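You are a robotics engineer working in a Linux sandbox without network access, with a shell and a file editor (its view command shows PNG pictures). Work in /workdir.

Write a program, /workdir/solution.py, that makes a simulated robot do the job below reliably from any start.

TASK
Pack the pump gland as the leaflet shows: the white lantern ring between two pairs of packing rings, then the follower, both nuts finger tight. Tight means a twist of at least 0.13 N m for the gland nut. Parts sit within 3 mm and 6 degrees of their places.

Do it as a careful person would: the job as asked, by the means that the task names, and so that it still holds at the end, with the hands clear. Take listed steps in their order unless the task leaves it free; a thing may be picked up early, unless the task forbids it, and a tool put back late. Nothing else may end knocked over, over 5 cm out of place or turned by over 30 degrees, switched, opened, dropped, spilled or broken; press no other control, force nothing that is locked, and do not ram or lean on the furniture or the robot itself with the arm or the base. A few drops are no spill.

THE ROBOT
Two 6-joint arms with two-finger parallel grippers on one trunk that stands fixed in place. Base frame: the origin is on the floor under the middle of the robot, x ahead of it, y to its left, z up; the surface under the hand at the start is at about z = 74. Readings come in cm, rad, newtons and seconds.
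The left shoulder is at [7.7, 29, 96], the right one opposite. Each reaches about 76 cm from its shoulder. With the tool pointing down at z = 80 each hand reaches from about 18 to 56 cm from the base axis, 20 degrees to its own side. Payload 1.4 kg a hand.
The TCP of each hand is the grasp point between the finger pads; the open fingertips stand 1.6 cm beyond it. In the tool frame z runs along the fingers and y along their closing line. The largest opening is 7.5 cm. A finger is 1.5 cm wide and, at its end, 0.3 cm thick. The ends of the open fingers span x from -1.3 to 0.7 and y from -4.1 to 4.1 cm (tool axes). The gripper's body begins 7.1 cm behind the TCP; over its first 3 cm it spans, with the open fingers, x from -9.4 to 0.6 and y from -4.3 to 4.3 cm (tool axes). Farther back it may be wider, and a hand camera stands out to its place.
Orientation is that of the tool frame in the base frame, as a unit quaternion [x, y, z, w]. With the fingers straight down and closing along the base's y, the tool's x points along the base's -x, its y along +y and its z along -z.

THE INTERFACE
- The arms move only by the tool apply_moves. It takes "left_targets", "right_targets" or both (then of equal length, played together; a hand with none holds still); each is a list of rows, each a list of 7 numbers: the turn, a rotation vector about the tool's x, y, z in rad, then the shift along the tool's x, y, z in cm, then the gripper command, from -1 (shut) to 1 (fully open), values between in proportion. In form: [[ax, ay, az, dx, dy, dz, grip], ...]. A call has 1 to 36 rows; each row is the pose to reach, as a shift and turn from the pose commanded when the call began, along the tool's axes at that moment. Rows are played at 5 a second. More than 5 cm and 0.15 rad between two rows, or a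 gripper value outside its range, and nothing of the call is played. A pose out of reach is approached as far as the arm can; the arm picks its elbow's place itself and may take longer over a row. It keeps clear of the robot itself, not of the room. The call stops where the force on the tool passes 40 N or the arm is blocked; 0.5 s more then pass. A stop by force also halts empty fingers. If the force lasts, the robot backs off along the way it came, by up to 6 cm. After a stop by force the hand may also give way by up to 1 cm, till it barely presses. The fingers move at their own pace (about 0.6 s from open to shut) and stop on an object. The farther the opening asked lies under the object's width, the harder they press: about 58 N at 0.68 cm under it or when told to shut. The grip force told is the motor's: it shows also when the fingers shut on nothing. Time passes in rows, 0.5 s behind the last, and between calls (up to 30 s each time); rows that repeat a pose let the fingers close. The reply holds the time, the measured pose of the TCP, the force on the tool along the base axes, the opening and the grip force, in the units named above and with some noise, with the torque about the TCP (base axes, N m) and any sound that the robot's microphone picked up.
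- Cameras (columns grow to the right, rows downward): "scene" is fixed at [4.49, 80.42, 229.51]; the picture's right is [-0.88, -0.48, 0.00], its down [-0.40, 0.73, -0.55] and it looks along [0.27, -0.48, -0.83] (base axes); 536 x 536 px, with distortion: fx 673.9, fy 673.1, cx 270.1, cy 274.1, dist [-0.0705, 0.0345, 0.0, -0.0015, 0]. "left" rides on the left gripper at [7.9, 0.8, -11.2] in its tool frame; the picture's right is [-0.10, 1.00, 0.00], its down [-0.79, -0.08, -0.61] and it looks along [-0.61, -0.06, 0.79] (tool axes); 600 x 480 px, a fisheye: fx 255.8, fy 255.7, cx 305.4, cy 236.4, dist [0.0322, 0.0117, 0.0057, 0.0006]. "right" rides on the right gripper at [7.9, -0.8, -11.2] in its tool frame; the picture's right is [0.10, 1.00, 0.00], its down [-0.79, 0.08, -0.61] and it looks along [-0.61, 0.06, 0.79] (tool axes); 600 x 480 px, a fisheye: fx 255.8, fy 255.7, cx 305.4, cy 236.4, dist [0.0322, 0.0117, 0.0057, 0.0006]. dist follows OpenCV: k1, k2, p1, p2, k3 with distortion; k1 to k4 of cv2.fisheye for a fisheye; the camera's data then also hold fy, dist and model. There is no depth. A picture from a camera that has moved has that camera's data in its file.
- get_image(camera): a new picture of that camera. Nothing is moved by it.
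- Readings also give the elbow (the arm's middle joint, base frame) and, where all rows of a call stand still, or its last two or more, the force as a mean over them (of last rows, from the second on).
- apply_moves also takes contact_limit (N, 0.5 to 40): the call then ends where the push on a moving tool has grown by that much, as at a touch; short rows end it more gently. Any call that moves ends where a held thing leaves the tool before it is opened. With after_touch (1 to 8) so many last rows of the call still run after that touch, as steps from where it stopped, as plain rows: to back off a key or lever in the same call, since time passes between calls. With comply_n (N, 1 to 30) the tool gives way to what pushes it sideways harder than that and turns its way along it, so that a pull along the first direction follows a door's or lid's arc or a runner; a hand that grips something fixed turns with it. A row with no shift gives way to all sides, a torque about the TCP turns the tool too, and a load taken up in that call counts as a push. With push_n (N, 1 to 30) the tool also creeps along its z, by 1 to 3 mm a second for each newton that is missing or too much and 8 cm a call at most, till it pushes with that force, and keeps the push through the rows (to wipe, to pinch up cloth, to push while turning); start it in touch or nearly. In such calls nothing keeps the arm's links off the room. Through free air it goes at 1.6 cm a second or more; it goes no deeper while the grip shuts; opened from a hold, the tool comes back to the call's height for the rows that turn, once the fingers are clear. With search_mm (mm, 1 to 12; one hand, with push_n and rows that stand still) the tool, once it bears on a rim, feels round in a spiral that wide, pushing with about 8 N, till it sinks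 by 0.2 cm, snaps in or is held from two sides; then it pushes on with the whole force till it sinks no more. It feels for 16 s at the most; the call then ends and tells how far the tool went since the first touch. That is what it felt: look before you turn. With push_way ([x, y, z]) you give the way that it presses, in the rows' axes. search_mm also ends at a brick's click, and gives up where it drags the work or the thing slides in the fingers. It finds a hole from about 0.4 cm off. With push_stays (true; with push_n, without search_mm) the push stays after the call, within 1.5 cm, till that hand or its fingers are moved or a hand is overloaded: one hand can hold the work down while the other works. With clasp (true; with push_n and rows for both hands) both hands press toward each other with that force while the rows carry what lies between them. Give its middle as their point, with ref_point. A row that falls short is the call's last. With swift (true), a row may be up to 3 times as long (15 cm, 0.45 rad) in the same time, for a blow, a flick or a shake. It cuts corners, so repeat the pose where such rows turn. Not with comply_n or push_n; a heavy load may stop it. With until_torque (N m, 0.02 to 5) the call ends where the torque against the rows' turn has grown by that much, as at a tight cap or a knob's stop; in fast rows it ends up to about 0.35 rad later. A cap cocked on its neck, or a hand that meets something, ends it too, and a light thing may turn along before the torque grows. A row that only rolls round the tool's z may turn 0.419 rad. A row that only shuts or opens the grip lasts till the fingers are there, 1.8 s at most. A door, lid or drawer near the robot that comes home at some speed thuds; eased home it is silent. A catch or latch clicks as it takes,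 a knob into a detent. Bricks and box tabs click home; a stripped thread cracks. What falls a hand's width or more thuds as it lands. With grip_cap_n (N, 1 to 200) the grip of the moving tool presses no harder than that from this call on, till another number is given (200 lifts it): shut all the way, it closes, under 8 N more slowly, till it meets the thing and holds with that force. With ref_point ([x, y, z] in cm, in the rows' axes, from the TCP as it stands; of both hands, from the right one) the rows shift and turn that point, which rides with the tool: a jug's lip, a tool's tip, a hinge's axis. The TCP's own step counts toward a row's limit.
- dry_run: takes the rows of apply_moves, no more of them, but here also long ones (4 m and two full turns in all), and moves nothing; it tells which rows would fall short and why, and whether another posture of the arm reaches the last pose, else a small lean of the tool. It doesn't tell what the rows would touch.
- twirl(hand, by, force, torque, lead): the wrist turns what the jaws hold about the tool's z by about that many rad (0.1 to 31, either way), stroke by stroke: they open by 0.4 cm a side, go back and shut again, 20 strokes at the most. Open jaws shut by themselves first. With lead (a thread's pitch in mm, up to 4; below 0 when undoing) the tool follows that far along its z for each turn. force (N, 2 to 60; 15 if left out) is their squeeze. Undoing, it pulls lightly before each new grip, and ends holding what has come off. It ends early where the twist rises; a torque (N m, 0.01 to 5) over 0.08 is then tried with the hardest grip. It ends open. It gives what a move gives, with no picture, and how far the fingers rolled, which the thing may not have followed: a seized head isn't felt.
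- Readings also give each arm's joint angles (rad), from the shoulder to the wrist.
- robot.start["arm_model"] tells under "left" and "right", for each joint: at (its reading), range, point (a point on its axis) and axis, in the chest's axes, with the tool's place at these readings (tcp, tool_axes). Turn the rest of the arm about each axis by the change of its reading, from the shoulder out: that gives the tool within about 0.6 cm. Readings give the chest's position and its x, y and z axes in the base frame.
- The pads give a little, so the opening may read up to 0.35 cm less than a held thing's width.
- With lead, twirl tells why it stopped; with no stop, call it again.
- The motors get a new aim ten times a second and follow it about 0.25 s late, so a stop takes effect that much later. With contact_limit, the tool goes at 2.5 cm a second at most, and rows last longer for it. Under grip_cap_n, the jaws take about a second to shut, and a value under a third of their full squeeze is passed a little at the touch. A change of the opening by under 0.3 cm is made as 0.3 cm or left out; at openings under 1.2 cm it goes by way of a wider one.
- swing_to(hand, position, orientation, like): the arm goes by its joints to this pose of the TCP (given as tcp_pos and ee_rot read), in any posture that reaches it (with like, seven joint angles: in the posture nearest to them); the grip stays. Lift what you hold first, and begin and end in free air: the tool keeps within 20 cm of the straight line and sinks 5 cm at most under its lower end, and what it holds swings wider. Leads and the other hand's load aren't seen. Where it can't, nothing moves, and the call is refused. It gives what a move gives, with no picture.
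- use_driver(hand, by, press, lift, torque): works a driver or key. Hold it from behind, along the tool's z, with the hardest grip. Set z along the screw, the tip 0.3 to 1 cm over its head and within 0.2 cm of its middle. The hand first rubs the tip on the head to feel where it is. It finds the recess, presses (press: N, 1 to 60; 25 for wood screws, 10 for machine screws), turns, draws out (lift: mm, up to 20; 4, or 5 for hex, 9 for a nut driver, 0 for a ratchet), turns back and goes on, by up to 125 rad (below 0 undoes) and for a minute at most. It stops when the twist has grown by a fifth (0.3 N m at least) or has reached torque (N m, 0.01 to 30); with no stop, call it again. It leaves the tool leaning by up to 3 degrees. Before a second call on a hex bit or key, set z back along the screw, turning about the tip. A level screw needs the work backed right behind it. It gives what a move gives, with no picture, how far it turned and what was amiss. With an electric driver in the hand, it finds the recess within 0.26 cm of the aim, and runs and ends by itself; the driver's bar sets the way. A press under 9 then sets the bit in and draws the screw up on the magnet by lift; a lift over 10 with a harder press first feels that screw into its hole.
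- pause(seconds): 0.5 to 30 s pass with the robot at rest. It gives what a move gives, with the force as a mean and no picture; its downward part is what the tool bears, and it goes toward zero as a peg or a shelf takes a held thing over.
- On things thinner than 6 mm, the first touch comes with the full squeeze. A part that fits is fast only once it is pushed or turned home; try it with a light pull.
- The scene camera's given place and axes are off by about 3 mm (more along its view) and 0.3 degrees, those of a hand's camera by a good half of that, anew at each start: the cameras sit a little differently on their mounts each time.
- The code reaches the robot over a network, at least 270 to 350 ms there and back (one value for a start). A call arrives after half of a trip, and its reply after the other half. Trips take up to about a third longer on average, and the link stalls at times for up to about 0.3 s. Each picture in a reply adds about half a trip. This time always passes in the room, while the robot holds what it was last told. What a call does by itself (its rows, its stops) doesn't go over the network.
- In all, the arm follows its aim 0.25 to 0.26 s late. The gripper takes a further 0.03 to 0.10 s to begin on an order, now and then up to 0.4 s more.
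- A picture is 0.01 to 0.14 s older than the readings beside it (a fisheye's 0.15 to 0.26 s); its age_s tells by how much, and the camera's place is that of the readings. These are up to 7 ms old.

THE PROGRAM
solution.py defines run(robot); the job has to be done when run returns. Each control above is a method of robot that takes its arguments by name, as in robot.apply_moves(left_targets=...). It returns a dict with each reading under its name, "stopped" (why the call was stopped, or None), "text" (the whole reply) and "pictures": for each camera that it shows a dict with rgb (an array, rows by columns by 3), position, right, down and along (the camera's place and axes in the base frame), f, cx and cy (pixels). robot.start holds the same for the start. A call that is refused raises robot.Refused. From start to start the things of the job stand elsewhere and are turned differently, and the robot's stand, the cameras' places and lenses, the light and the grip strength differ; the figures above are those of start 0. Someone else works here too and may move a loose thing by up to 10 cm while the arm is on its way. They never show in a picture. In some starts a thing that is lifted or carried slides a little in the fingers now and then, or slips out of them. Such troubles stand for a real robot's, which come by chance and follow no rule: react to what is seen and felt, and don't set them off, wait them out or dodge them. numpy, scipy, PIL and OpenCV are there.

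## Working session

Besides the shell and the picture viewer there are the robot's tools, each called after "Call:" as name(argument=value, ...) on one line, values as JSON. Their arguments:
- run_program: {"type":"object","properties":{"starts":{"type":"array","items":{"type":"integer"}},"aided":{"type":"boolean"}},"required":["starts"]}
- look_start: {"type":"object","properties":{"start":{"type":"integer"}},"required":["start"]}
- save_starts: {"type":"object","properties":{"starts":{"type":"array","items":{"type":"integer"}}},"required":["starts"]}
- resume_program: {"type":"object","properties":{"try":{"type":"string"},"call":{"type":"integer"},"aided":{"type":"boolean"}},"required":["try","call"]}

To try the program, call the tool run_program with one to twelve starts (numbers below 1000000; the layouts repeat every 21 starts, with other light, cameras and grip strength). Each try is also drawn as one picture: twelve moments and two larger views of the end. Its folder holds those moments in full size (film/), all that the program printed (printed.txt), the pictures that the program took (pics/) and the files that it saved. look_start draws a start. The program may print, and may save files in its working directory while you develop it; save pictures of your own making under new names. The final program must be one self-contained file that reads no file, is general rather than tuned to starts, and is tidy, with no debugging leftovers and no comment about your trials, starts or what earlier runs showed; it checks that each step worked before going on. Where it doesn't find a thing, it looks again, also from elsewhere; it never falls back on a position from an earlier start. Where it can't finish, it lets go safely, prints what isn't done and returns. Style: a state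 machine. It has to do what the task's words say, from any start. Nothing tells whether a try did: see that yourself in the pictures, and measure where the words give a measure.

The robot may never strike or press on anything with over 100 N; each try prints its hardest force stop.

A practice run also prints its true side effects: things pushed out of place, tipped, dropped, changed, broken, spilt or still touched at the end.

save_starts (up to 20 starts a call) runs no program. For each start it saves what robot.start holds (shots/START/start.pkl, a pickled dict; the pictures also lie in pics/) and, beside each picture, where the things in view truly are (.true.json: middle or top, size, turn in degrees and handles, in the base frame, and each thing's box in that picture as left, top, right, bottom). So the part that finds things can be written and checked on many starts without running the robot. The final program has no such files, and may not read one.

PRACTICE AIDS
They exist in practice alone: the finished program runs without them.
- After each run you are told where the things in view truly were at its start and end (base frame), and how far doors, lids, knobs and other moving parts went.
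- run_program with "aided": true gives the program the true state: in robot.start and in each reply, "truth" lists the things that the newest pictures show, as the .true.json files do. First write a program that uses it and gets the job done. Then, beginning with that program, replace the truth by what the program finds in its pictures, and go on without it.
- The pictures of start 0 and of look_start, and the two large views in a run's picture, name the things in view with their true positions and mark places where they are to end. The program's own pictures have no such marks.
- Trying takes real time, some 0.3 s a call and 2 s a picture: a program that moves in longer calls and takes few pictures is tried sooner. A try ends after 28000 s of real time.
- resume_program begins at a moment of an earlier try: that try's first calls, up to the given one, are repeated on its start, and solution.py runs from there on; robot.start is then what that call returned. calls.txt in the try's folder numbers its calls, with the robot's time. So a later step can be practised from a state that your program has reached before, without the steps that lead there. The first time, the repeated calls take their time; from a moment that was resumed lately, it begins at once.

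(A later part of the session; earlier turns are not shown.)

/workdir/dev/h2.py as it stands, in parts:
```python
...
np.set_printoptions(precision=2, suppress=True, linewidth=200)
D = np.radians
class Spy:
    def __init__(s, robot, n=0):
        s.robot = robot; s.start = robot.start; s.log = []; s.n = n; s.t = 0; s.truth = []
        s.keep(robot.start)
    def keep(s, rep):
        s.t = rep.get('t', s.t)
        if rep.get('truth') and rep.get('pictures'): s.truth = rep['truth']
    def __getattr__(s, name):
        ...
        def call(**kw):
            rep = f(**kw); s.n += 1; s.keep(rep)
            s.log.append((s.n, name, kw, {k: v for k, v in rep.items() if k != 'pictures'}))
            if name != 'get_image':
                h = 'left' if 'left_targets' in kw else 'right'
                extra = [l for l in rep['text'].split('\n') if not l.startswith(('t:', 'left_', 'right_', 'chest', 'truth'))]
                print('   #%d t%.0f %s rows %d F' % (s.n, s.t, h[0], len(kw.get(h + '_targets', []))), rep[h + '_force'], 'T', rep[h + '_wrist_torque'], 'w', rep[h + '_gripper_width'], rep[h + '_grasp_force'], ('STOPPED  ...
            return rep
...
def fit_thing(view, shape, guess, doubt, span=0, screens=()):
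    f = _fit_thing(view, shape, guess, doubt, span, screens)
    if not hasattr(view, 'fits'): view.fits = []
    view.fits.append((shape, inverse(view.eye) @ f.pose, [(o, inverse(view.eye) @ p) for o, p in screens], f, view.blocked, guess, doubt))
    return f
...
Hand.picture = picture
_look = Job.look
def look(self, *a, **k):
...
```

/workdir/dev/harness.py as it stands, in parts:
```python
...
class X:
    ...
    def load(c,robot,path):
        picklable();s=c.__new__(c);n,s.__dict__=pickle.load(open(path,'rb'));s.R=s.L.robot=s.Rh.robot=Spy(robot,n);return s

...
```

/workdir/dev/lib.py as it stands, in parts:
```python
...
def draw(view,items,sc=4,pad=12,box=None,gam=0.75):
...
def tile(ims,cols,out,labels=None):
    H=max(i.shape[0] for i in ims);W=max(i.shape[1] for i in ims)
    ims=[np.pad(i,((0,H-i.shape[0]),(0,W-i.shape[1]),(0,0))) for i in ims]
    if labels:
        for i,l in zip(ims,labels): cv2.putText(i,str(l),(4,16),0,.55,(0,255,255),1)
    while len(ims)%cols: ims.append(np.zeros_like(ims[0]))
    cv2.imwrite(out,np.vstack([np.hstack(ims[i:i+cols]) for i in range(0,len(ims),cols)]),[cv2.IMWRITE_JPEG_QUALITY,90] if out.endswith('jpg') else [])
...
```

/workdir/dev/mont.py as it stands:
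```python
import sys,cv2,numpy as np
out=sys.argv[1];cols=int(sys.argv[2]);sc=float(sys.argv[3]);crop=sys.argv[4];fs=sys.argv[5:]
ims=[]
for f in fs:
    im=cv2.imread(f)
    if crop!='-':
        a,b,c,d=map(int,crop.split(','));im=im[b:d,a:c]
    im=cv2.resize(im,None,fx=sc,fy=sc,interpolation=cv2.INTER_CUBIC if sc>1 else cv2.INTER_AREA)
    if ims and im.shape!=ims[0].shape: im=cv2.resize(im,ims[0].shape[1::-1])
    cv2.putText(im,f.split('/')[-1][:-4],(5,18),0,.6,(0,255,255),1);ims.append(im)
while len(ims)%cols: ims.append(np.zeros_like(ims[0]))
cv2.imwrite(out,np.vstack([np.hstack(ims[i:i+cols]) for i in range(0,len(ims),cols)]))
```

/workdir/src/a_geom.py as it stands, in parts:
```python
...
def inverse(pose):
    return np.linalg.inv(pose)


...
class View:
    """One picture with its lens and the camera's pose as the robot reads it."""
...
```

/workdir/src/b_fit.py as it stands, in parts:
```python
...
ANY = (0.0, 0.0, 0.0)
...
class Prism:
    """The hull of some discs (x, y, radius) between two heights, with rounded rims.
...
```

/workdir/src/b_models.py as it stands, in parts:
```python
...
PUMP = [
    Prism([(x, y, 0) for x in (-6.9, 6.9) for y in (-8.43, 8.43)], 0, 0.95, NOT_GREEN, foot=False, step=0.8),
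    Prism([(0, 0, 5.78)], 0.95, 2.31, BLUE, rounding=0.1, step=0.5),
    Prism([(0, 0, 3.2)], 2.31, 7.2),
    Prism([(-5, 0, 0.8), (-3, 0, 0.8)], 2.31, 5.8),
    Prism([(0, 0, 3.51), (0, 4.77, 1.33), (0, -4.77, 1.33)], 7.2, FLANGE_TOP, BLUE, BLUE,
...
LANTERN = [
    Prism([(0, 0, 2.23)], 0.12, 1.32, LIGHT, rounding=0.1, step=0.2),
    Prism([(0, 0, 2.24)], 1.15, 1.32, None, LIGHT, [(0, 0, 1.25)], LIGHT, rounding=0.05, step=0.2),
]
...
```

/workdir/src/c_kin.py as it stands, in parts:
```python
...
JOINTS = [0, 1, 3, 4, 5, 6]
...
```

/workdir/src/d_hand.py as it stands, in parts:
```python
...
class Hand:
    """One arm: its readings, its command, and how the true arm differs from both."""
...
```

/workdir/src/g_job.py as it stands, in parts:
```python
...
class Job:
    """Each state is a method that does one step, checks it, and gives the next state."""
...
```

Call:
run_program(starts=[1,3,6,19], aided=true)

```text
start 1: the program ran to its end; ended at 138 s after 81 calls; force stops 0; side effects: gl lantern is still touched; picture: runs/011_start1/film.png
truly, at the start (base frame, cm): packing ring middle [46.4, 2.6, 74.5], turned -64.0 degrees; packing ring middle [43.0, 10.2, 74.5], turned -92.0 degrees; lantern ring middle [57.3, 14.7, 74.7], turned -71.0 degrees; packing ring middle [64.5, 12.5, 74.5], turned -74.0 degrees; packing ring middle [49.1, 21.6, 74.5], turned -57.0 degrees; gland follower middle [58.0, -32.4, 75.3], turned -116.0 degrees; gland nut middle [45.9, -23.5, 74.5], turned -65.0 degrees; gland nut middle [40.0, -39.8, 74.5], turned -52.0 degrees
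truly, at the end (base frame, cm): packing ring middle [46.4, 2.6, 74.5], turned -64.0 degrees; lantern ring middle [54.0, -9.9, 85.7], turned -95.0 degrees; packing ring middle [64.5, 12.5, 74.5], turned -74.0 degrees; gland follower middle [58.0, -32.4, 75.3], turned -116.0 degrees; gland nut middle [45.9, -23.5, 74.5], turned -65.0 degrees; gland nut middle [40.0, -39.8, 74.5], turned -52.0 degrees; leaflet middle [79.0, -19.7, 87.3], turned -78.0 degrees
.6, 2.5] T [0.06, 0.09, -0.04] w 6.18 0.0  left joints allow a turn about the tool's z of: [2.094, -2.094]
   @71 pump 0.37/273 jump [0. 0. 0.] off [  8  16 -27  37  46   6] corner [ 3.67 24.51  0.32]
      part 0.67/144 [ 3.87 24.34 -0.06] tilt [-0.7  0.1] yaw -1.3 inhand [ 0.83 -0.1   2.04] TRUE [57.3, 14.7, 74.7] -71.0 0
== grasp done 2 call 71 t 122
   #72 t124 l rows 2 F [-2.8, 0.9, 3.2] T [0.06, 0.12, -0.05] w 4.29 30.6  left joints allow a turn about the tool's z of: [2.094, -2.094]
   @73 pump 0.44/271 jump [0. 0. 0.] off [  8  16 -27  37  46   6] corner [ 3.77 24.47  0.35]
      part 0.67/144 [ 3.89 24.44 -0.08] tilt [-1.   0.5] yaw -1.3 inhand [0.95 0.01 2.  ] TRUE [57.3, 14.7, 74.7] -71.0 0
== align done 2 call 73 t 124
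   #74 t129 l rows 17 F [0.5, -1.4, 1.6] T [0.1, 0.07, 0.06] w 4.29 30.7  left joints allow a turn about the tool's z of: [2.094, -2.094]
   @75 pump 0.86/299 jump [-0.    0.11 -0.3 ] off [  8  21 -28  40  49   5] corner [-0.38 -0.02 13.45]
      part 0.50/144 [-0.21 -0.11 13.03] tilt [-0.4 -0.1] yaw -25.8 inhand [0.88 0.03 2.05] TRUE [53.5, -9.9, 87.8] -95.0 2
   #76 t132 l rows 5 F [-3.3, 2.7, 1.1] T [0.08, 0.08, -0.03] w 4.29 31.0  left joints allow a turn about the tool's z of: [2.094, -2.094]
   @77 pump 0.88/297 jump [0.21 0.24 0.03] off [  3  22 -32  43  50   6] corner [ 0.02  0.43 12.87]
      part 0.53/145 [ 0.15  0.35 12.44] tilt [-3.2 -0.2] yaw -25.3 inhand [0.91 0.02 2.04] TRUE [53.9, -9.5, 87.2] -95.0 2
   #78 t134 l rows 6 F [-1.6, 0.6, 1.5] T [0.12, 0.03, 0.06] w 4.29 30.8  left joints allow a turn about the tool's z of: [2.094, -2.094]
   @79 pump 0.89/295 jump [ 0.   -0.01 -0.04] off [  3  24 -34  44  51   5] corner [-0.11  0.14 12.74]
      part 0.50/145 [-0.03  0.08 12.29] tilt [-2.2  1.1] yaw -25.3 inhand [0.96 0.01 2.01] TRUE [53.8, -9.8, 87.1] -95.0 2
== thread_shaft done 2 call 79 t 134
   #80 t137 l rows 7 F [-6.0, 5.1, -0.2] T [0.05, 0.08, 0.0] w 4.29 30.7  left joints allow a turn about the tool's z of: [2.094, -2.094]
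   @81 pump 0.89/280 jump [ 0.   -0.01  0.03] off [  3  24 -33  44  51   7] corner [ 0.09 -0.03 11.41]
      part 0.49/145 [ 0.17 -0.1  10.97] tilt [-2.4  1.4] yaw -25.2 inhand [0.95 0.01 2.  ] TRUE [54.0, -9.9, 85.7] -95.0 2
TROUBLE thread_shaft 2 81 the lantern ring isn't where it should be
== recover done 2 call 81 t 137
== give_up done 2 call 81 t 137
Not done: lantern ring, packing ring, packing ring, follower, nut, nut
END done 2 t 137.2 pump (array([54.06, -9.63]), np.float64(0.7))

start 3: the program ran to its end; ended at 152 s after 81 calls; force stops 0; side effects: gl lantern is still touched; picture: runs/011_start3/film.png
truly, at the start (base frame, cm): packing ring middle [46.0, 3.8, 74.5], turned -67.0 degrees; packing ring middle [43.2, 19.6, 74.5], turned -119.0 degrees; lantern ring middle [56.3, 10.5, 74.7], turned -79.0 degrees; packing ring middle [63.5, 1.7, 74.5], turned -88.0 degrees; packing ring middle [55.8, 20.0, 74.5], turned -61.0 degrees; gland follower middle [64.2, -34.6, 75.3], turned -83.0 degrees; gland nut middle [48.5, -20.6, 74.5], turned -125.0 degrees; gland nut middle [41.2, -35.9, 74.5], turned -62.0 degrees
truly, at the end (base frame, cm): lantern ring middle [53.1, -9.9, 89.0], turned -105.0 degrees; packing ring middle [63.5, 1.7, 74.5], turned -88.0 degrees; packing ring middle [55.8, 20.0, 74.5], turned -61.0 degrees; gland follower middle [64.2, -34.6, 75.3], turned -83.0 degrees; gland nut middle [48.5, -20.6, 74.5], turned -125.0 degrees; gland nut middle [41.2, -35.9, 74.5], turned -62.0 degrees; leaflet middle [79.5, -19.1, 87.3], turned -91.0 degrees
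about the tool's z of: [2.094, -1.92]
   @70 pump 0.92/314 jump [-0.19 -0.34 -0.09] off [ 17 -13  19 -36  11   3] corner [ 2.07 20.33 15.18]
== descend done 2 call 70 t 133 left lantern ring cost 3.0 at [56.76  9.71 73.89] head -15 lean 42 open 6.2 seat -40
   #71 t137 l rows 9 F [7.2, -3.3, 1.1] T [0.0, 0.12, 0.03] w 6.2 0.1  left joints allow a turn about the tool's z of: [2.094, -1.92]
   #72 t139 l rows 8 F [0.7, 0.5, 2.7] T [0.04, 0.09, -0.02] w 6.2 0.1  left joints allow a turn about the tool's z of: [2.094, -1.92]
   @73 pump 0.72/305 jump [ 0.13 -0.22 -0.05] off [ 22  -6  10 -37  20   4] corner [ 2.52 20.25  3.4 ]
      part 0.85/148 [ 2.68 20.27 -0.13] tilt [-1.2  0.4] yaw 1.0 inhand [3.01 0.03 4.31] TRUE [56.3, 10.5, 74.7] -79.0 0
   #74 t142 l rows 6 F [0.3, -0.4, 2.3] T [0.06, 0.04, 0.1] w 6.2 0.0  left joints allow a turn about the tool's z of: [2.094, -1.92]
   @75 pump 0.43/297 jump [0. 0. 0.] off [ 22  -6  10 -37  20   4] corner [ 2.65 20.28  0.75]
      part 0.81/145 [ 2.87 20.06 -0.17] tilt [-1.6 -0.1] yaw 0.9 inhand [ 1.17 -0.16  2.46] TRUE [56.3, 10.5, 74.7] -79.0 0
   #76 t144 l rows 5 F [-3.0, 2.3, 2.3] T [0.1, 0.09, -0.01] w 6.2 0.0  left joints allow a turn about the tool's z of: [2.094, -1.92]
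   @77 pump 0.45/292 jump [0. 0. 0.] off [ 22  -6  10 -37  20   4] corner [ 2.79 20.07  0.13]
      part 0.76/144 [ 2.86 20.23 -0.1 ] tilt [-1.5  0. ] yaw 0.8 inhand [0.88 0.17 1.79] TRUE [56.3, 10.5, 74.7] -79.0 0
== grasp done 2 call 77 t 144
   #78 t147 l rows 2 F [-1.8, 3.1, 2.1] T [0.06, 0.05, -0.02] w 4.31 26.1  left joints allow a turn about the tool's z of: [2.094, -1.92]
   @79 pump 0.42/292 jump [0. 0. 0.] off [ 22  -6  10 -37  20   4] corner [ 2.83 19.93  0.11]
      part 0.78/144 [ 2.81 19.89 -0.11] tilt [-1.6 -0.4] yaw 0.7 inhand [ 0.91 -0.04  1.75] TRUE [56.3, 10.2, 74.7] -79.0 0
== align done 2 call 79 t 147
   #80 t152 l rows 17 F [3.4, -3.4, 0.6] T [0.07, 0.08, 0.05] w 4.31 26.3  left joints allow a turn about the tool's z of: [2.094, -2.094]
   @81 pump 0.87/311 jump [-0.36  0.23 -0.24] off [ 23 -13  24 -29  20   5] corner [-0.51 -0.21 14.46]
      part 0.41/143 [-0.5  -0.28 14.42] tilt [0.6 1.1] yaw -24.8 inhand [ 0.74 -0.04  1.66] TRUE [53.2, -9.9, 89.0] -105.0 1
TROUBLE align 2 81 the lantern ring isn't where it should be
== recover done 2 call 81 t 152
== give_up done 2 call 81 t 152
Not done: lantern ring, packing ring, packing ring, follower, nut, nut
END done 2 t 151.6 pump (array([ 53.78, -10.64]), np.float64(-1.6))

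start 6: the program ran to its end; ended at 69 s after 37 calls; force stops 0; side effects: gl ring1 is still touched; picture: runs/011_start6/film.png
truly, at the start (base frame, cm): packing ring middle [47.7, 7.3, 74.5], turned -102.0 degrees; packing ring middle [41.2, 14.7, 74.5], turned -90.0 degrees; lantern ring middle [64.9, 16.8, 74.7], turned -111.0 degrees; packing ring middle [54.3, 11.1, 74.5], turned -88.0 degrees; packing ring middle [55.9, 23.1, 74.5], turned -75.0 degrees; gland follower middle [65.8, -26.2, 75.3], turned -80.0 degrees; gland nut middle [46.0, -33.7, 74.5], turned -71.0 degrees; gland nut middle [50.9, -34.4, 74.5], turned -101.0 degrees
truly, at the end (base frame, cm): packing ring middle [53.9, -10.1, 86.6], turned -126.0 degrees; packing ring middle [41.2, 14.7, 74.5], turned -90.0 degrees; lantern ring middle [64.9, 16.8, 74.7], turned -111.0 degrees; packing ring middle [54.3, 11.1, 74.5], turned -88.0 degrees; packing ring middle [55.9, 23.1, 74.5], turned -75.0 degrees; gland follower middle [65.8, -26.2, 75.3], turned -80.0 degrees; gland nut middle [46.0, -33.7, 74.5], turned -71.0 degrees; gland nut middle [50.9, -34.4, 74.5], turned -101.0 degrees; leaflet middle [81.7, -1.6, 87.3], turned -91.0 degrees
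n about the tool's z of: [2.094, -2.094]
   @26 pump 0.77/306 jump [-0.06 -0.01 -0.15] off [ -1   7  -7  16  21 -16] corner [-0.47 -0.19 11.93]
      part 0.92/74 [-0.23 -0.06 11.79] tilt [1.7 0.6] yaw -22.8 inhand [0.59 0.02 1.86] TRUE [53.7, -10.1, 86.4] -126.0 2
   #27 t57 r rows 4 F [2.2, 1.4, -2.0] T [-0.01, 0.05, -0.01] w 4.32 29.5  right joints allow a turn about the tool's z of: [2.094, -2.094]
   @28 pump 0.77/307 jump [-0.01  0.01 -0.01] off [  0   7  -7  16  22 -15] corner [-0.46 -0.17 11.97]
      part 0.92/74 [-0.21 -0.04 11.82] tilt [1.6 0.7] yaw -22.9 inhand [0.58 0.02 1.88] TRUE [53.7, -10.1, 86.4] -126.0 2
   #29 t60 r rows 4 F [2.8, 1.5, -0.8] T [-0.08, 0.06, 0.02] w 4.32 29.4  right joints allow a turn about the tool's z of: [2.094, -2.094]
   @30 pump 0.77/308 jump [ 0.02 -0.02 -0.03] off [ -1   7  -6  15  22 -15] corner [-0.43 -0.18 12.01]
      part 0.93/74 [-0.18 -0.05 11.86] tilt [1.6 0.6] yaw -22.9 inhand [0.59 0.02 1.88] TRUE [53.7, -10.1, 86.4] -126.0 2
   #31 t62 r rows 4 F [2.8, 1.3, -0.9] T [-0.02, 0.07, 0.0] w 4.32 29.0  right joints allow a turn about the tool's z of: [2.094, -2.094]
   @32 pump 0.75/309 jump [ 0.01 -0.02 -0.  ] off [ -1   8  -7  15  21 -15] corner [-0.41 -0.19 12.04]
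      part 0.95/74 [-0.15 -0.07 11.89] tilt [1.6 0.6] yaw -22.9 inhand [0.59 0.02 1.88] TRUE [53.7, -10.1, 86.5] -126.0 2
   #33 t64 r rows 4 F [3.3, 1.4, -1.0] T [-0.05, 0.1, 0.03] w 4.32 29.4  right joints allow a turn about the tool's z of: [2.094, -2.094]
   @34 pump 0.76/309 jump [ 0.   -0.01  0.01] off [ -1   8  -7  16  21 -15] corner [-0.39 -0.2  12.07]
      part 0.95/74 [-0.14 -0.07 11.93] tilt [1.6 0.6] yaw -22.9 inhand [0.59 0.02 1.87] TRUE [53.8, -10.1, 86.5] -126.0 2
   #35 t67 r rows 4 F [2.5, 1.7, -2.1] T [0.0, 0.06, -0.01] w 4.32 29.6  right joints allow a turn about the tool's z of: [2.094, -2.094]
   @36 pump 0.77/310 jump [ 0. -0. -0.] off [ -1   8  -8  16  22 -15] corner [-0.37 -0.19 12.1 ]
      part 0.96/74 [-0.12 -0.07 11.96] tilt [1.6 0.6] yaw -22.9 inhand [0.59 0.02 1.87] TRUE [53.8, -10.1, 86.5] -126.0 2
   #37 t69 r rows 4 F [3.3, 1.4, -1.5] T [-0.05, 0.05, -0.01] w 4.32 29.5  right joints allow a turn about the tool's z of: [2.094, -2.094]
TROUBLE align 0 37 the packing ring can't be lined up
== recover done 0 call 37 t 69
== give_up done 0 call 37 t 69
Not done: packing ring, packing ring, lantern ring, packing ring, packing ring, follower, nut, nut
END done 0 t 69.0 pump (array([ 54.15, -10.44]), np.float64(-0.7))

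start 19: the program ran to its end; ended at 69 s after 37 calls; force stops 0; side effects: gl ring2 is still touched; picture: runs/011_start19/film.png
truly, at the start (base frame, cm): packing ring middle [51.1, -0.7, 74.5], turned -86.0 degrees; packing ring middle [39.2, 0.9, 74.5], turned -124.0 degrees; lantern ring middle [45.6, -7.5, 74.7], turned -103.0 degrees; packing ring middle [62.6, 1.3, 74.5], turned -102.0 degrees; packing ring middle [44.4, 9.9, 74.5], turned -113.0 degrees; gland follower middle [58.9, -41.3, 75.3], turned -81.0 degrees; gland nut middle [55.9, -30.5, 74.5], turned -117.0 degrees; gland nut middle [41.6, -37.2, 74.5], turned -86.0 degrees
truly, at the end (base frame, cm): packing ring middle [51.1, -0.7, 74.5], turned -86.0 degrees; packing ring middle [53.9, -20.0, 86.8], turned -156.0 degrees; lantern ring middle [45.6, -7.5, 74.7], turned -103.0 degrees; packing ring middle [62.6, 1.3, 74.5], turned -102.0 degrees; packing ring middle [44.4, 9.9, 74.5], turned -113.0 degrees; gland follower middle [58.9, -41.3, 75.3], turned -81.0 degrees; gland nut middle [55.9, -30.5, 74.5], turned -117.0 degrees; gland nut middle [41.6, -37.2, 74.5], turned -86.0 degrees; leaflet middle [80.2, -17.0, 87.3], turned -84.0 degrees
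ts allow a turn about the tool's z of: [2.094, -1.92]
   @26 pump 0.81/316 jump [-0.02 -0.03  0.  ] off [ -6 -15  16   2 -25  55] corner [-0.1  -0.03 12.39]
      part 0.89/74 [ 0.17  0.04 12.26] tilt [1.1 0. ] yaw -33.4 inhand [0.59 0.02 1.86] TRUE [54.0, -20.0, 86.9] -156.0 2
   #27 t57 r rows 4 F [0.7, -0.7, 0.3] T [0.06, -0.06, 0.09] w 4.29 26.3  right joints allow a turn about the tool's z of: [2.094, -1.92]
   @28 pump 0.79/316 jump [-0.    0.01 -0.  ] off [ -6 -15  16   2 -25  55] corner [-0.11 -0.02 12.38]
      part 0.92/74 [ 0.16  0.06 12.25] tilt [1.1 0.1] yaw -33.4 inhand [0.59 0.02 1.87] TRUE [54.0, -20.0, 86.8] -156.0 2
   #29 t59 r rows 4 F [0.3, 0.1, 0.1] T [0.09, -0.06, 0.04] w 4.29 26.3  right joints allow a turn about the tool's z of: [2.094, -1.92]
   @30 pump 0.79/316 jump [ 0.02  0.01 -0.02] off [ -5 -14  16   2 -25  55] corner [-0.13 -0.01 12.37]
      part 0.88/74 [ 0.14  0.06 12.24] tilt [1.1 0.1] yaw -33.4 inhand [0.59 0.02 1.87] TRUE [54.0, -20.0, 86.8] -156.0 2
   #31 t62 r rows 4 F [0.3, -0.4, -0.3] T [0.12, -0.1, 0.04] w 4.29 26.6  right joints allow a turn about the tool's z of: [2.094, -1.92]
   @32 pump 0.79/316 jump [-0.    0.02 -0.  ] off [ -5 -14  15   2 -25  55] corner [-0.14 -0.02 12.36]
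      part 0.86/74 [ 0.14  0.05 12.23] tilt [1.2 0.1] yaw -33.4 inhand [0.59 0.02 1.87] TRUE [54.0, -20.0, 86.8] -156.0 2
   #33 t64 r rows 4 F [1.0, -0.2, 0.9] T [0.07, -0.1, 0.05] w 4.29 26.6  right joints allow a turn about the tool's z of: [2.094, -1.92]
   @34 pump 0.81/316 jump [0.01 0.01 0.02] off [ -5 -14  15   2 -25  55] corner [-0.15 -0.03 12.35]
      part 0.86/74 [ 0.13  0.04 12.21] tilt [1.1 0.2] yaw -33.5 inhand [0.58 0.02 1.87] TRUE [54.0, -20.0, 86.8] -156.0 2
   #35 t66 r rows 4 F [2.0, 0.0, 0.7] T [0.0, -0.05, -0.01] w 4.29 26.8  right joints allow a turn about the tool's z of: [2.094, -1.92]
   @36 pump 0.79/316 jump [-0. -0. -0.] off [ -5 -14  15   3 -25  55] corner [-0.16 -0.04 12.34]
      part 0.88/74 [ 0.12  0.04 12.2 ] tilt [1.2 0.2] yaw -33.5 inhand [0.58 0.02 1.88] TRUE [53.9, -20.0, 86.8] -156.0 2
   #37 t69 r rows 4 F [0.0, 0.1, 0.2] T [0.04, -0.08, 0.02] w 4.29 26.0  right joints allow a turn about the tool's z of: [2.094, -1.92]
TROUBLE align 0 37 the packing ring can't be lined up
== recover done 0 call 37 t 69
== give_up done 0 call 37 t 69
Not done: packing ring, packing ring, lantern ring, packing ring, packing ring, follower, nut, nut
END done 0 t 68.7 pump (array([ 53.74, -19.7 ]), np.float64(0.6))
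```

```bash
cd /workdir; python - <<'E'
p='/workdir/dev/h2.py';s=open(p).read()
s=s.replace("D = np.radians\n","""D = np.radians
import builtins
LOG = open('dev.txt', 'w')
def print(*a):
    builtins.print(*a, file=LOG, flush=True)
    if str(a[0]).startswith(('TROUBLE', 'CRASH', 'END', 'Not done')): builtins.print(*a)
""",1)
s=s.replace("if not l.startswith(('t:', 'left_', 'right_', 'chest', 'truth'))","if not l.startswith(('t:', 'left_', 'right_', 'chest', 'truth')) and 'allow a turn' not in l")
s=s.replace("_look = Job.look","""_follow = Hand.follow
def follow(self, waypoints, *a, **k):
    at = self.angles; m = self.motors
    try: return _follow(self, waypoints, *a, **k)
    finally:
        i = lambda x: np.rint(1000 * x).astype(int).tolist()
        print('      want', i(waypoints[-1] - at), 'miss', i(waypoints[-1] - self.angles), 'trail', i(self.command - self.motors), 'lag', i(self.lag))
Hand.follow = follow
_look = Job.look""",1)
open(p,'w').write(s)
E
python dev/mont.py tmp/m.jpg 2 1 - runs/011_start1/o_071* runs/011_start1/o_079* runs/011_start3/o_081* runs/011_start3/o_063*; grep -A4 -E "^== align" runs/011_start6/printed.txt | cut -c1-170; python - <<'E'
exec(open('/workdir/dev/lib.py').read())
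L=pickle.load(open('runs/011_start6/log.pkl','rb'))
prev=None
for n,name,kw,r in L[19:]:
    if name=='apply_moves':
        q=np.array(r['right_joint angles'])[JOINTS];print(n,(q*1000).round(),np.array(kw['right_targets'][-1]).round(3))
E
```

```text
== align done 0 call 18 t 42
   #19 t47 r rows 17 F [1.1, 0.4, 2.6] T [0.04, 0.08, 0.1] w 4.32 28.9  right joints allow a turn about the tool's z of: [2.094, -2.094]
   @20 pump 0.84/328 jump [0.   0.12 0.28] off [ -3   5  -8  16  21 -16] corner [-0.08 -0.35 13.74]
      part 1.00/74 [ 0.13 -0.25 13.64] tilt [ 0.5 -0.3] yaw -23.6 inhand [0.62 0.01 1.82] TRUE [54.1, -10.3, 88.2] -127.0 1
   #21 t50 r rows 7 F [-2.2, -1.2, 1.4] T [-0.08, 0.05, -0.06] w 4.32 29.4  right joints allow a turn about the tool's z of: [2.094, -2.094]
21 [ 391.  628. 1447.  468. 1546.   14.] [-0.05  0.01 -0.06  0.41  1.56  1.07 -1.  ]
23 [ 391.  641. 1447.  482. 1557.   14.] [ 0.04  0.04  0.01  1.01 -0.62 -0.06 -1.  ]
25 [ 391.  637. 1445.  482. 1555.   16.] [-0.01 -0.09  0.01 -2.51 -0.11 -1.91 -1.  ]
27 [ 389.  637. 1445.  482. 1555.   14.] [-0.   -0.    0.   -0.14 -0.02 -0.12 -1.  ]
29 [ 386.  635. 1445.  480. 1553.   14.] [ 0.01 -0.    0.01 -0.01 -0.7  -0.03 -1.  ]
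31 [ 386.  635. 1445.  480. 1553.   14.] [-0.01  0.   -0.01  0.07  0.37  0.05 -1.  ]
33 [ 386.  635. 1445.  480. 1553.   14.] [-0.   -0.   -0.   -0.01  0.02 -0.01 -1.  ]
35 [ 386.  635. 1445.  480. 1553.   14.] [ 0.   -0.    0.   -0.01 -0.01  0.   -1.  ]
37 [ 384.  634. 1445.  476. 1553.   14.] [ 0.   -0.    0.   -0.04 -0.   -0.04 -1.  ]
```

View /workdir/tmp/m.jpg

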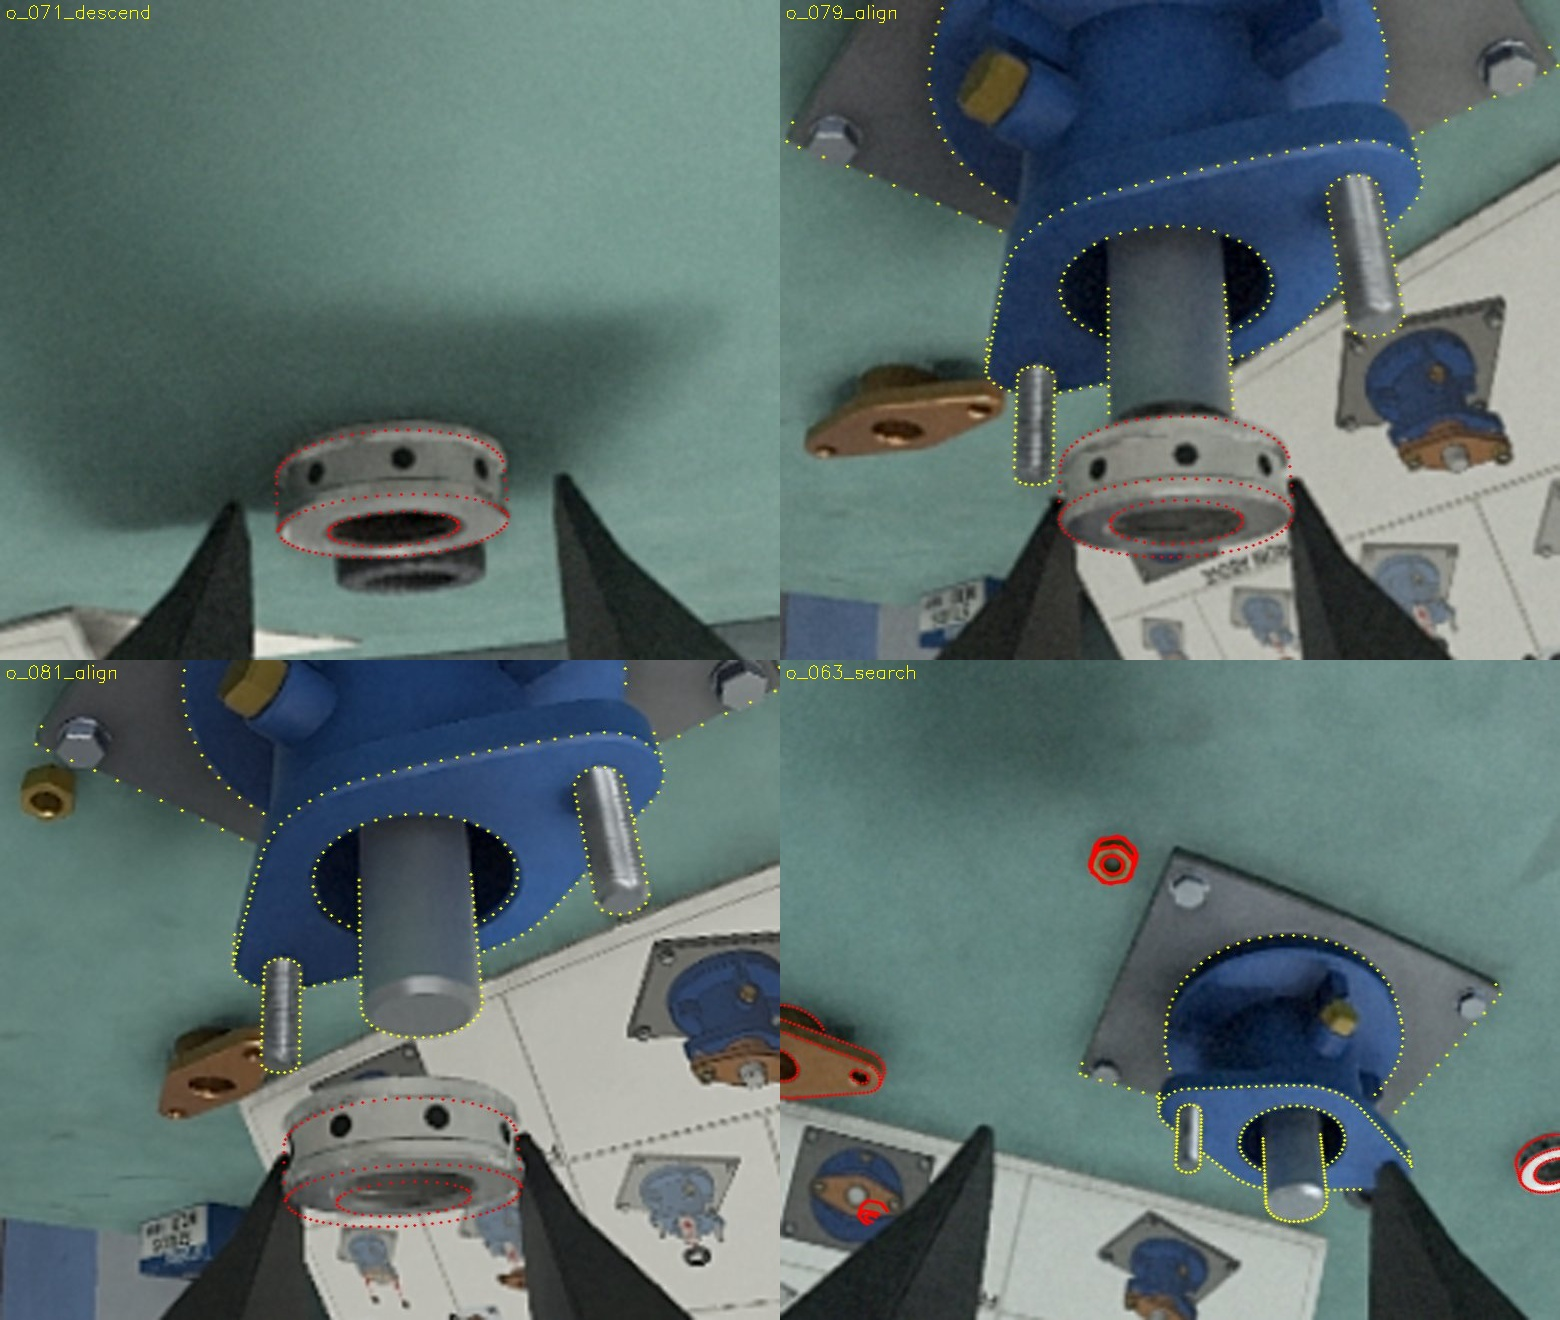

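```bash
cd /workdir; cat >> dev/lib.py <<'E'
def loadv(f):
    d=pickle.load(open(f,'rb'));v=View(d['picture']);v.eye=d['eye'];v.masked=np.unpackbits(d['blocked']).reshape(v.unlit.shape);v.blocked=v.masked;v.d=d;return v
E
cat > tmp/l1.py <<'E'
exec(open('/workdir/dev/lib.py').read())
V=[loadv(f) for f in sorted(glob.glob('runs/011_start[13]/v_*.pkl'))]
V=[v for v in V if v.d['state'] in('descend','grasp','align','thread_shaft') and v.d['fits'][-1][0]==['LANTERN']]
def mk(r=2.2,b=0,t=1.4,w=2.05,h=1.3,ro=.05,f=.27,cre=None):
    return [Prism([(0,0,r)],b,b+f,ANY,rounding=ro,step=.2),Prism([(0,0,w)],b+f,t-f),
      Prism([(0,0,r)],t-f,t,ANY,cre,[(0,0,h)],ANY,rounding=ro,foot=False,step=.2)]
def mk2(r=2.2,b=0,t=1.4,h=1.3,ro=.05):
    return [Prism([(0,0,r)],b,t,ANY,None,[(0,0,h)],ANY,rounding=ro,step=.2)]
def ev(sh,show=None):
    out=[];ims=[]
    for v in V:
        v.blocked=v.unlit;f=v.d['fits'][-1]
        F=fit_thing(v,sh,f[4],f[5],6,[(PUMP,v.d['pump'])]);H=v.d['extra']['mount']@inverse(v.eye)@F.pose
        out.append((F.share,H[0,3],H[2,3]));ims.append(draw(v,[(sh,inverse(v.eye)@F.pose)],5,10))
    if show: tile(ims,4,show)
    return np.array(out)
for v in V: v.d['pump']=v.d['extra']['pump']
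print([v.d['state'][:2] for v in V])
for name,sh in [('old',LANTERN),('one',mk2()),('one.08',mk2(b=.04,t=1.36)),('one h1.25',mk2(h=1.25)),('h1.35',mk2(h=1.35)),('r2.24',mk2(r=2.24))]:
    o=ev(sh);print(name,o[:,0].mean().round(3),o[:,0],'\n   ',o[:,1],'\n   ',o[:,2])
ev(mk2(),'tmp/m.jpg')
E
python tmp/l1.py; grep -E "^(==|TROUBLE)" runs/011_start3/printed.txt | cut -c1-150
```

```text
['de', 'de', 'de', 'gr', 'al', 'al', 'al', 'th', 'de', 'de', 'de', 'gr', 'al']
old 0.663 [0.85 0.79 0.67 0.67 0.5  0.53 0.5  0.49 0.86 0.81 0.76 0.78 0.41] 
    [3.21 1.03 0.83 0.95 0.88 0.91 0.96 0.95 3.01 1.17 0.88 0.91 0.74] 
    [4.56 2.36 2.04 2.   2.05 2.04 2.01 2.   4.31 2.46 1.79 1.75 1.66]
one 0.828 [0.8  0.77 0.84 0.85 0.89 0.88 0.6  0.86 0.8  0.85 0.88 0.85 0.9 ] 
    [3.16 1.01 0.79 0.92 0.99 0.94 0.88 1.01 3.   1.2  0.86 0.99 1.01] 
    [4.78 2.49 2.23 2.14 2.07 2.16 1.97 2.03 4.46 2.56 1.94 1.76 1.76]
one.08 0.833 [0.83 0.77 0.81 0.85 0.89 0.91 0.65 0.89 0.73 0.86 0.88 0.85 0.9 ] 
    [3.19 1.1  0.88 0.95 0.99 0.97 0.88 1.03 2.96 1.31 1.   1.04 1.05] 
    [4.65 2.33 2.06 2.07 2.06 2.09 1.97 1.98 4.44 2.33 1.71 1.66 1.69]
one h1.25 0.83 [0.8  0.77 0.84 0.85 0.89 0.88 0.6  0.86 0.81 0.85 0.88 0.85 0.9 ] 
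    [3.15 1.01 0.79 0.92 0.99 0.94 0.88 1.01 2.96 1.2  0.86 0.99 1.01] 
    [4.79 2.49 2.23 2.14 2.07 2.16 1.97 2.03 4.52 2.56 1.94 1.76 1.76]
h1.35 0.826 [0.78 0.77 0.84 0.85 0.89 0.88 0.6  0.86 0.79 0.85 0.88 0.85 0.9 ] 
    [3.16 1.01 0.79 0.92 0.99 0.94 0.88 1.01 3.   1.2  0.86 0.99 1.01] 
    [4.77 2.49 2.23 2.14 2.07 2.16 1.97 2.03 4.45 2.56 1.94 1.76 1.76]
r2.24 0.819 [0.81 0.78 0.8  0.79 0.84 0.88 0.65 0.87 0.78 0.82 0.84 0.89 0.9 ] 
    [3.09 0.94 0.7  0.87 0.97 0.91 0.85 0.95 2.93 1.13 0.81 0.94 0.98] 
    [4.98 2.62 2.37 2.21 2.1  2.2  2.03 2.13 4.65 2.68 2.03 1.84 1.82]
== begin done 0 call 0 t 0
== locate_pump done 0 call 1 t 3
== choose done 0 call 6 t 15
== approach done 0 call 6 t 15
== descend done 0 call 9 t 27 right packing ring cost 1.9 at [46.18  3.25 73.97] head 45 lean 35 open 6.2 seat 22
== grasp done 0 call 16 t 38
== align done 0 call 18 t 41
== thread_shaft done 0 call 26 t 52
== drop_ring done 0 call 28 t 54
== choose done 1 call 31 t 59
== approach done 1 call 31 t 59
== descend done 1 call 33 t 64 right packing ring cost 2.7 at [42.94 19.56 74.28] head 60 lean 42 open 6.2 seat 22
== grasp done 1 call 40 t 75
== align done 1 call 42 t 78
== thread_shaft done 1 call 54 t 94
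== drop_ring done 1 call 56 t 97
== choose done 2 call 59 t 101
== approach done 2 call 59 t 101
== choose done 2 call 61 t 106
== search done 2 call 61 t 106
== choose done 2 call 63 t 112
== approach done 2 call 63 t 112
== choose done 2 call 65 t 118
== search done 2 call 65 t 118
== choose done 2 call 68 t 128
== approach done 2 call 68 t 128
== descend done 2 call 70 t 133 left lantern ring cost 3.0 at [56.76  9.71 73.89] head -15 lean 42 open 6.2 seat -40
== grasp done 2 call 77 t 144
== align done 2 call 79 t 147
TROUBLE align 2 81 the lantern ring isn't where it should be
== recover done 2 call 81 t 152
== give_up done 2 call 81 t 152
```

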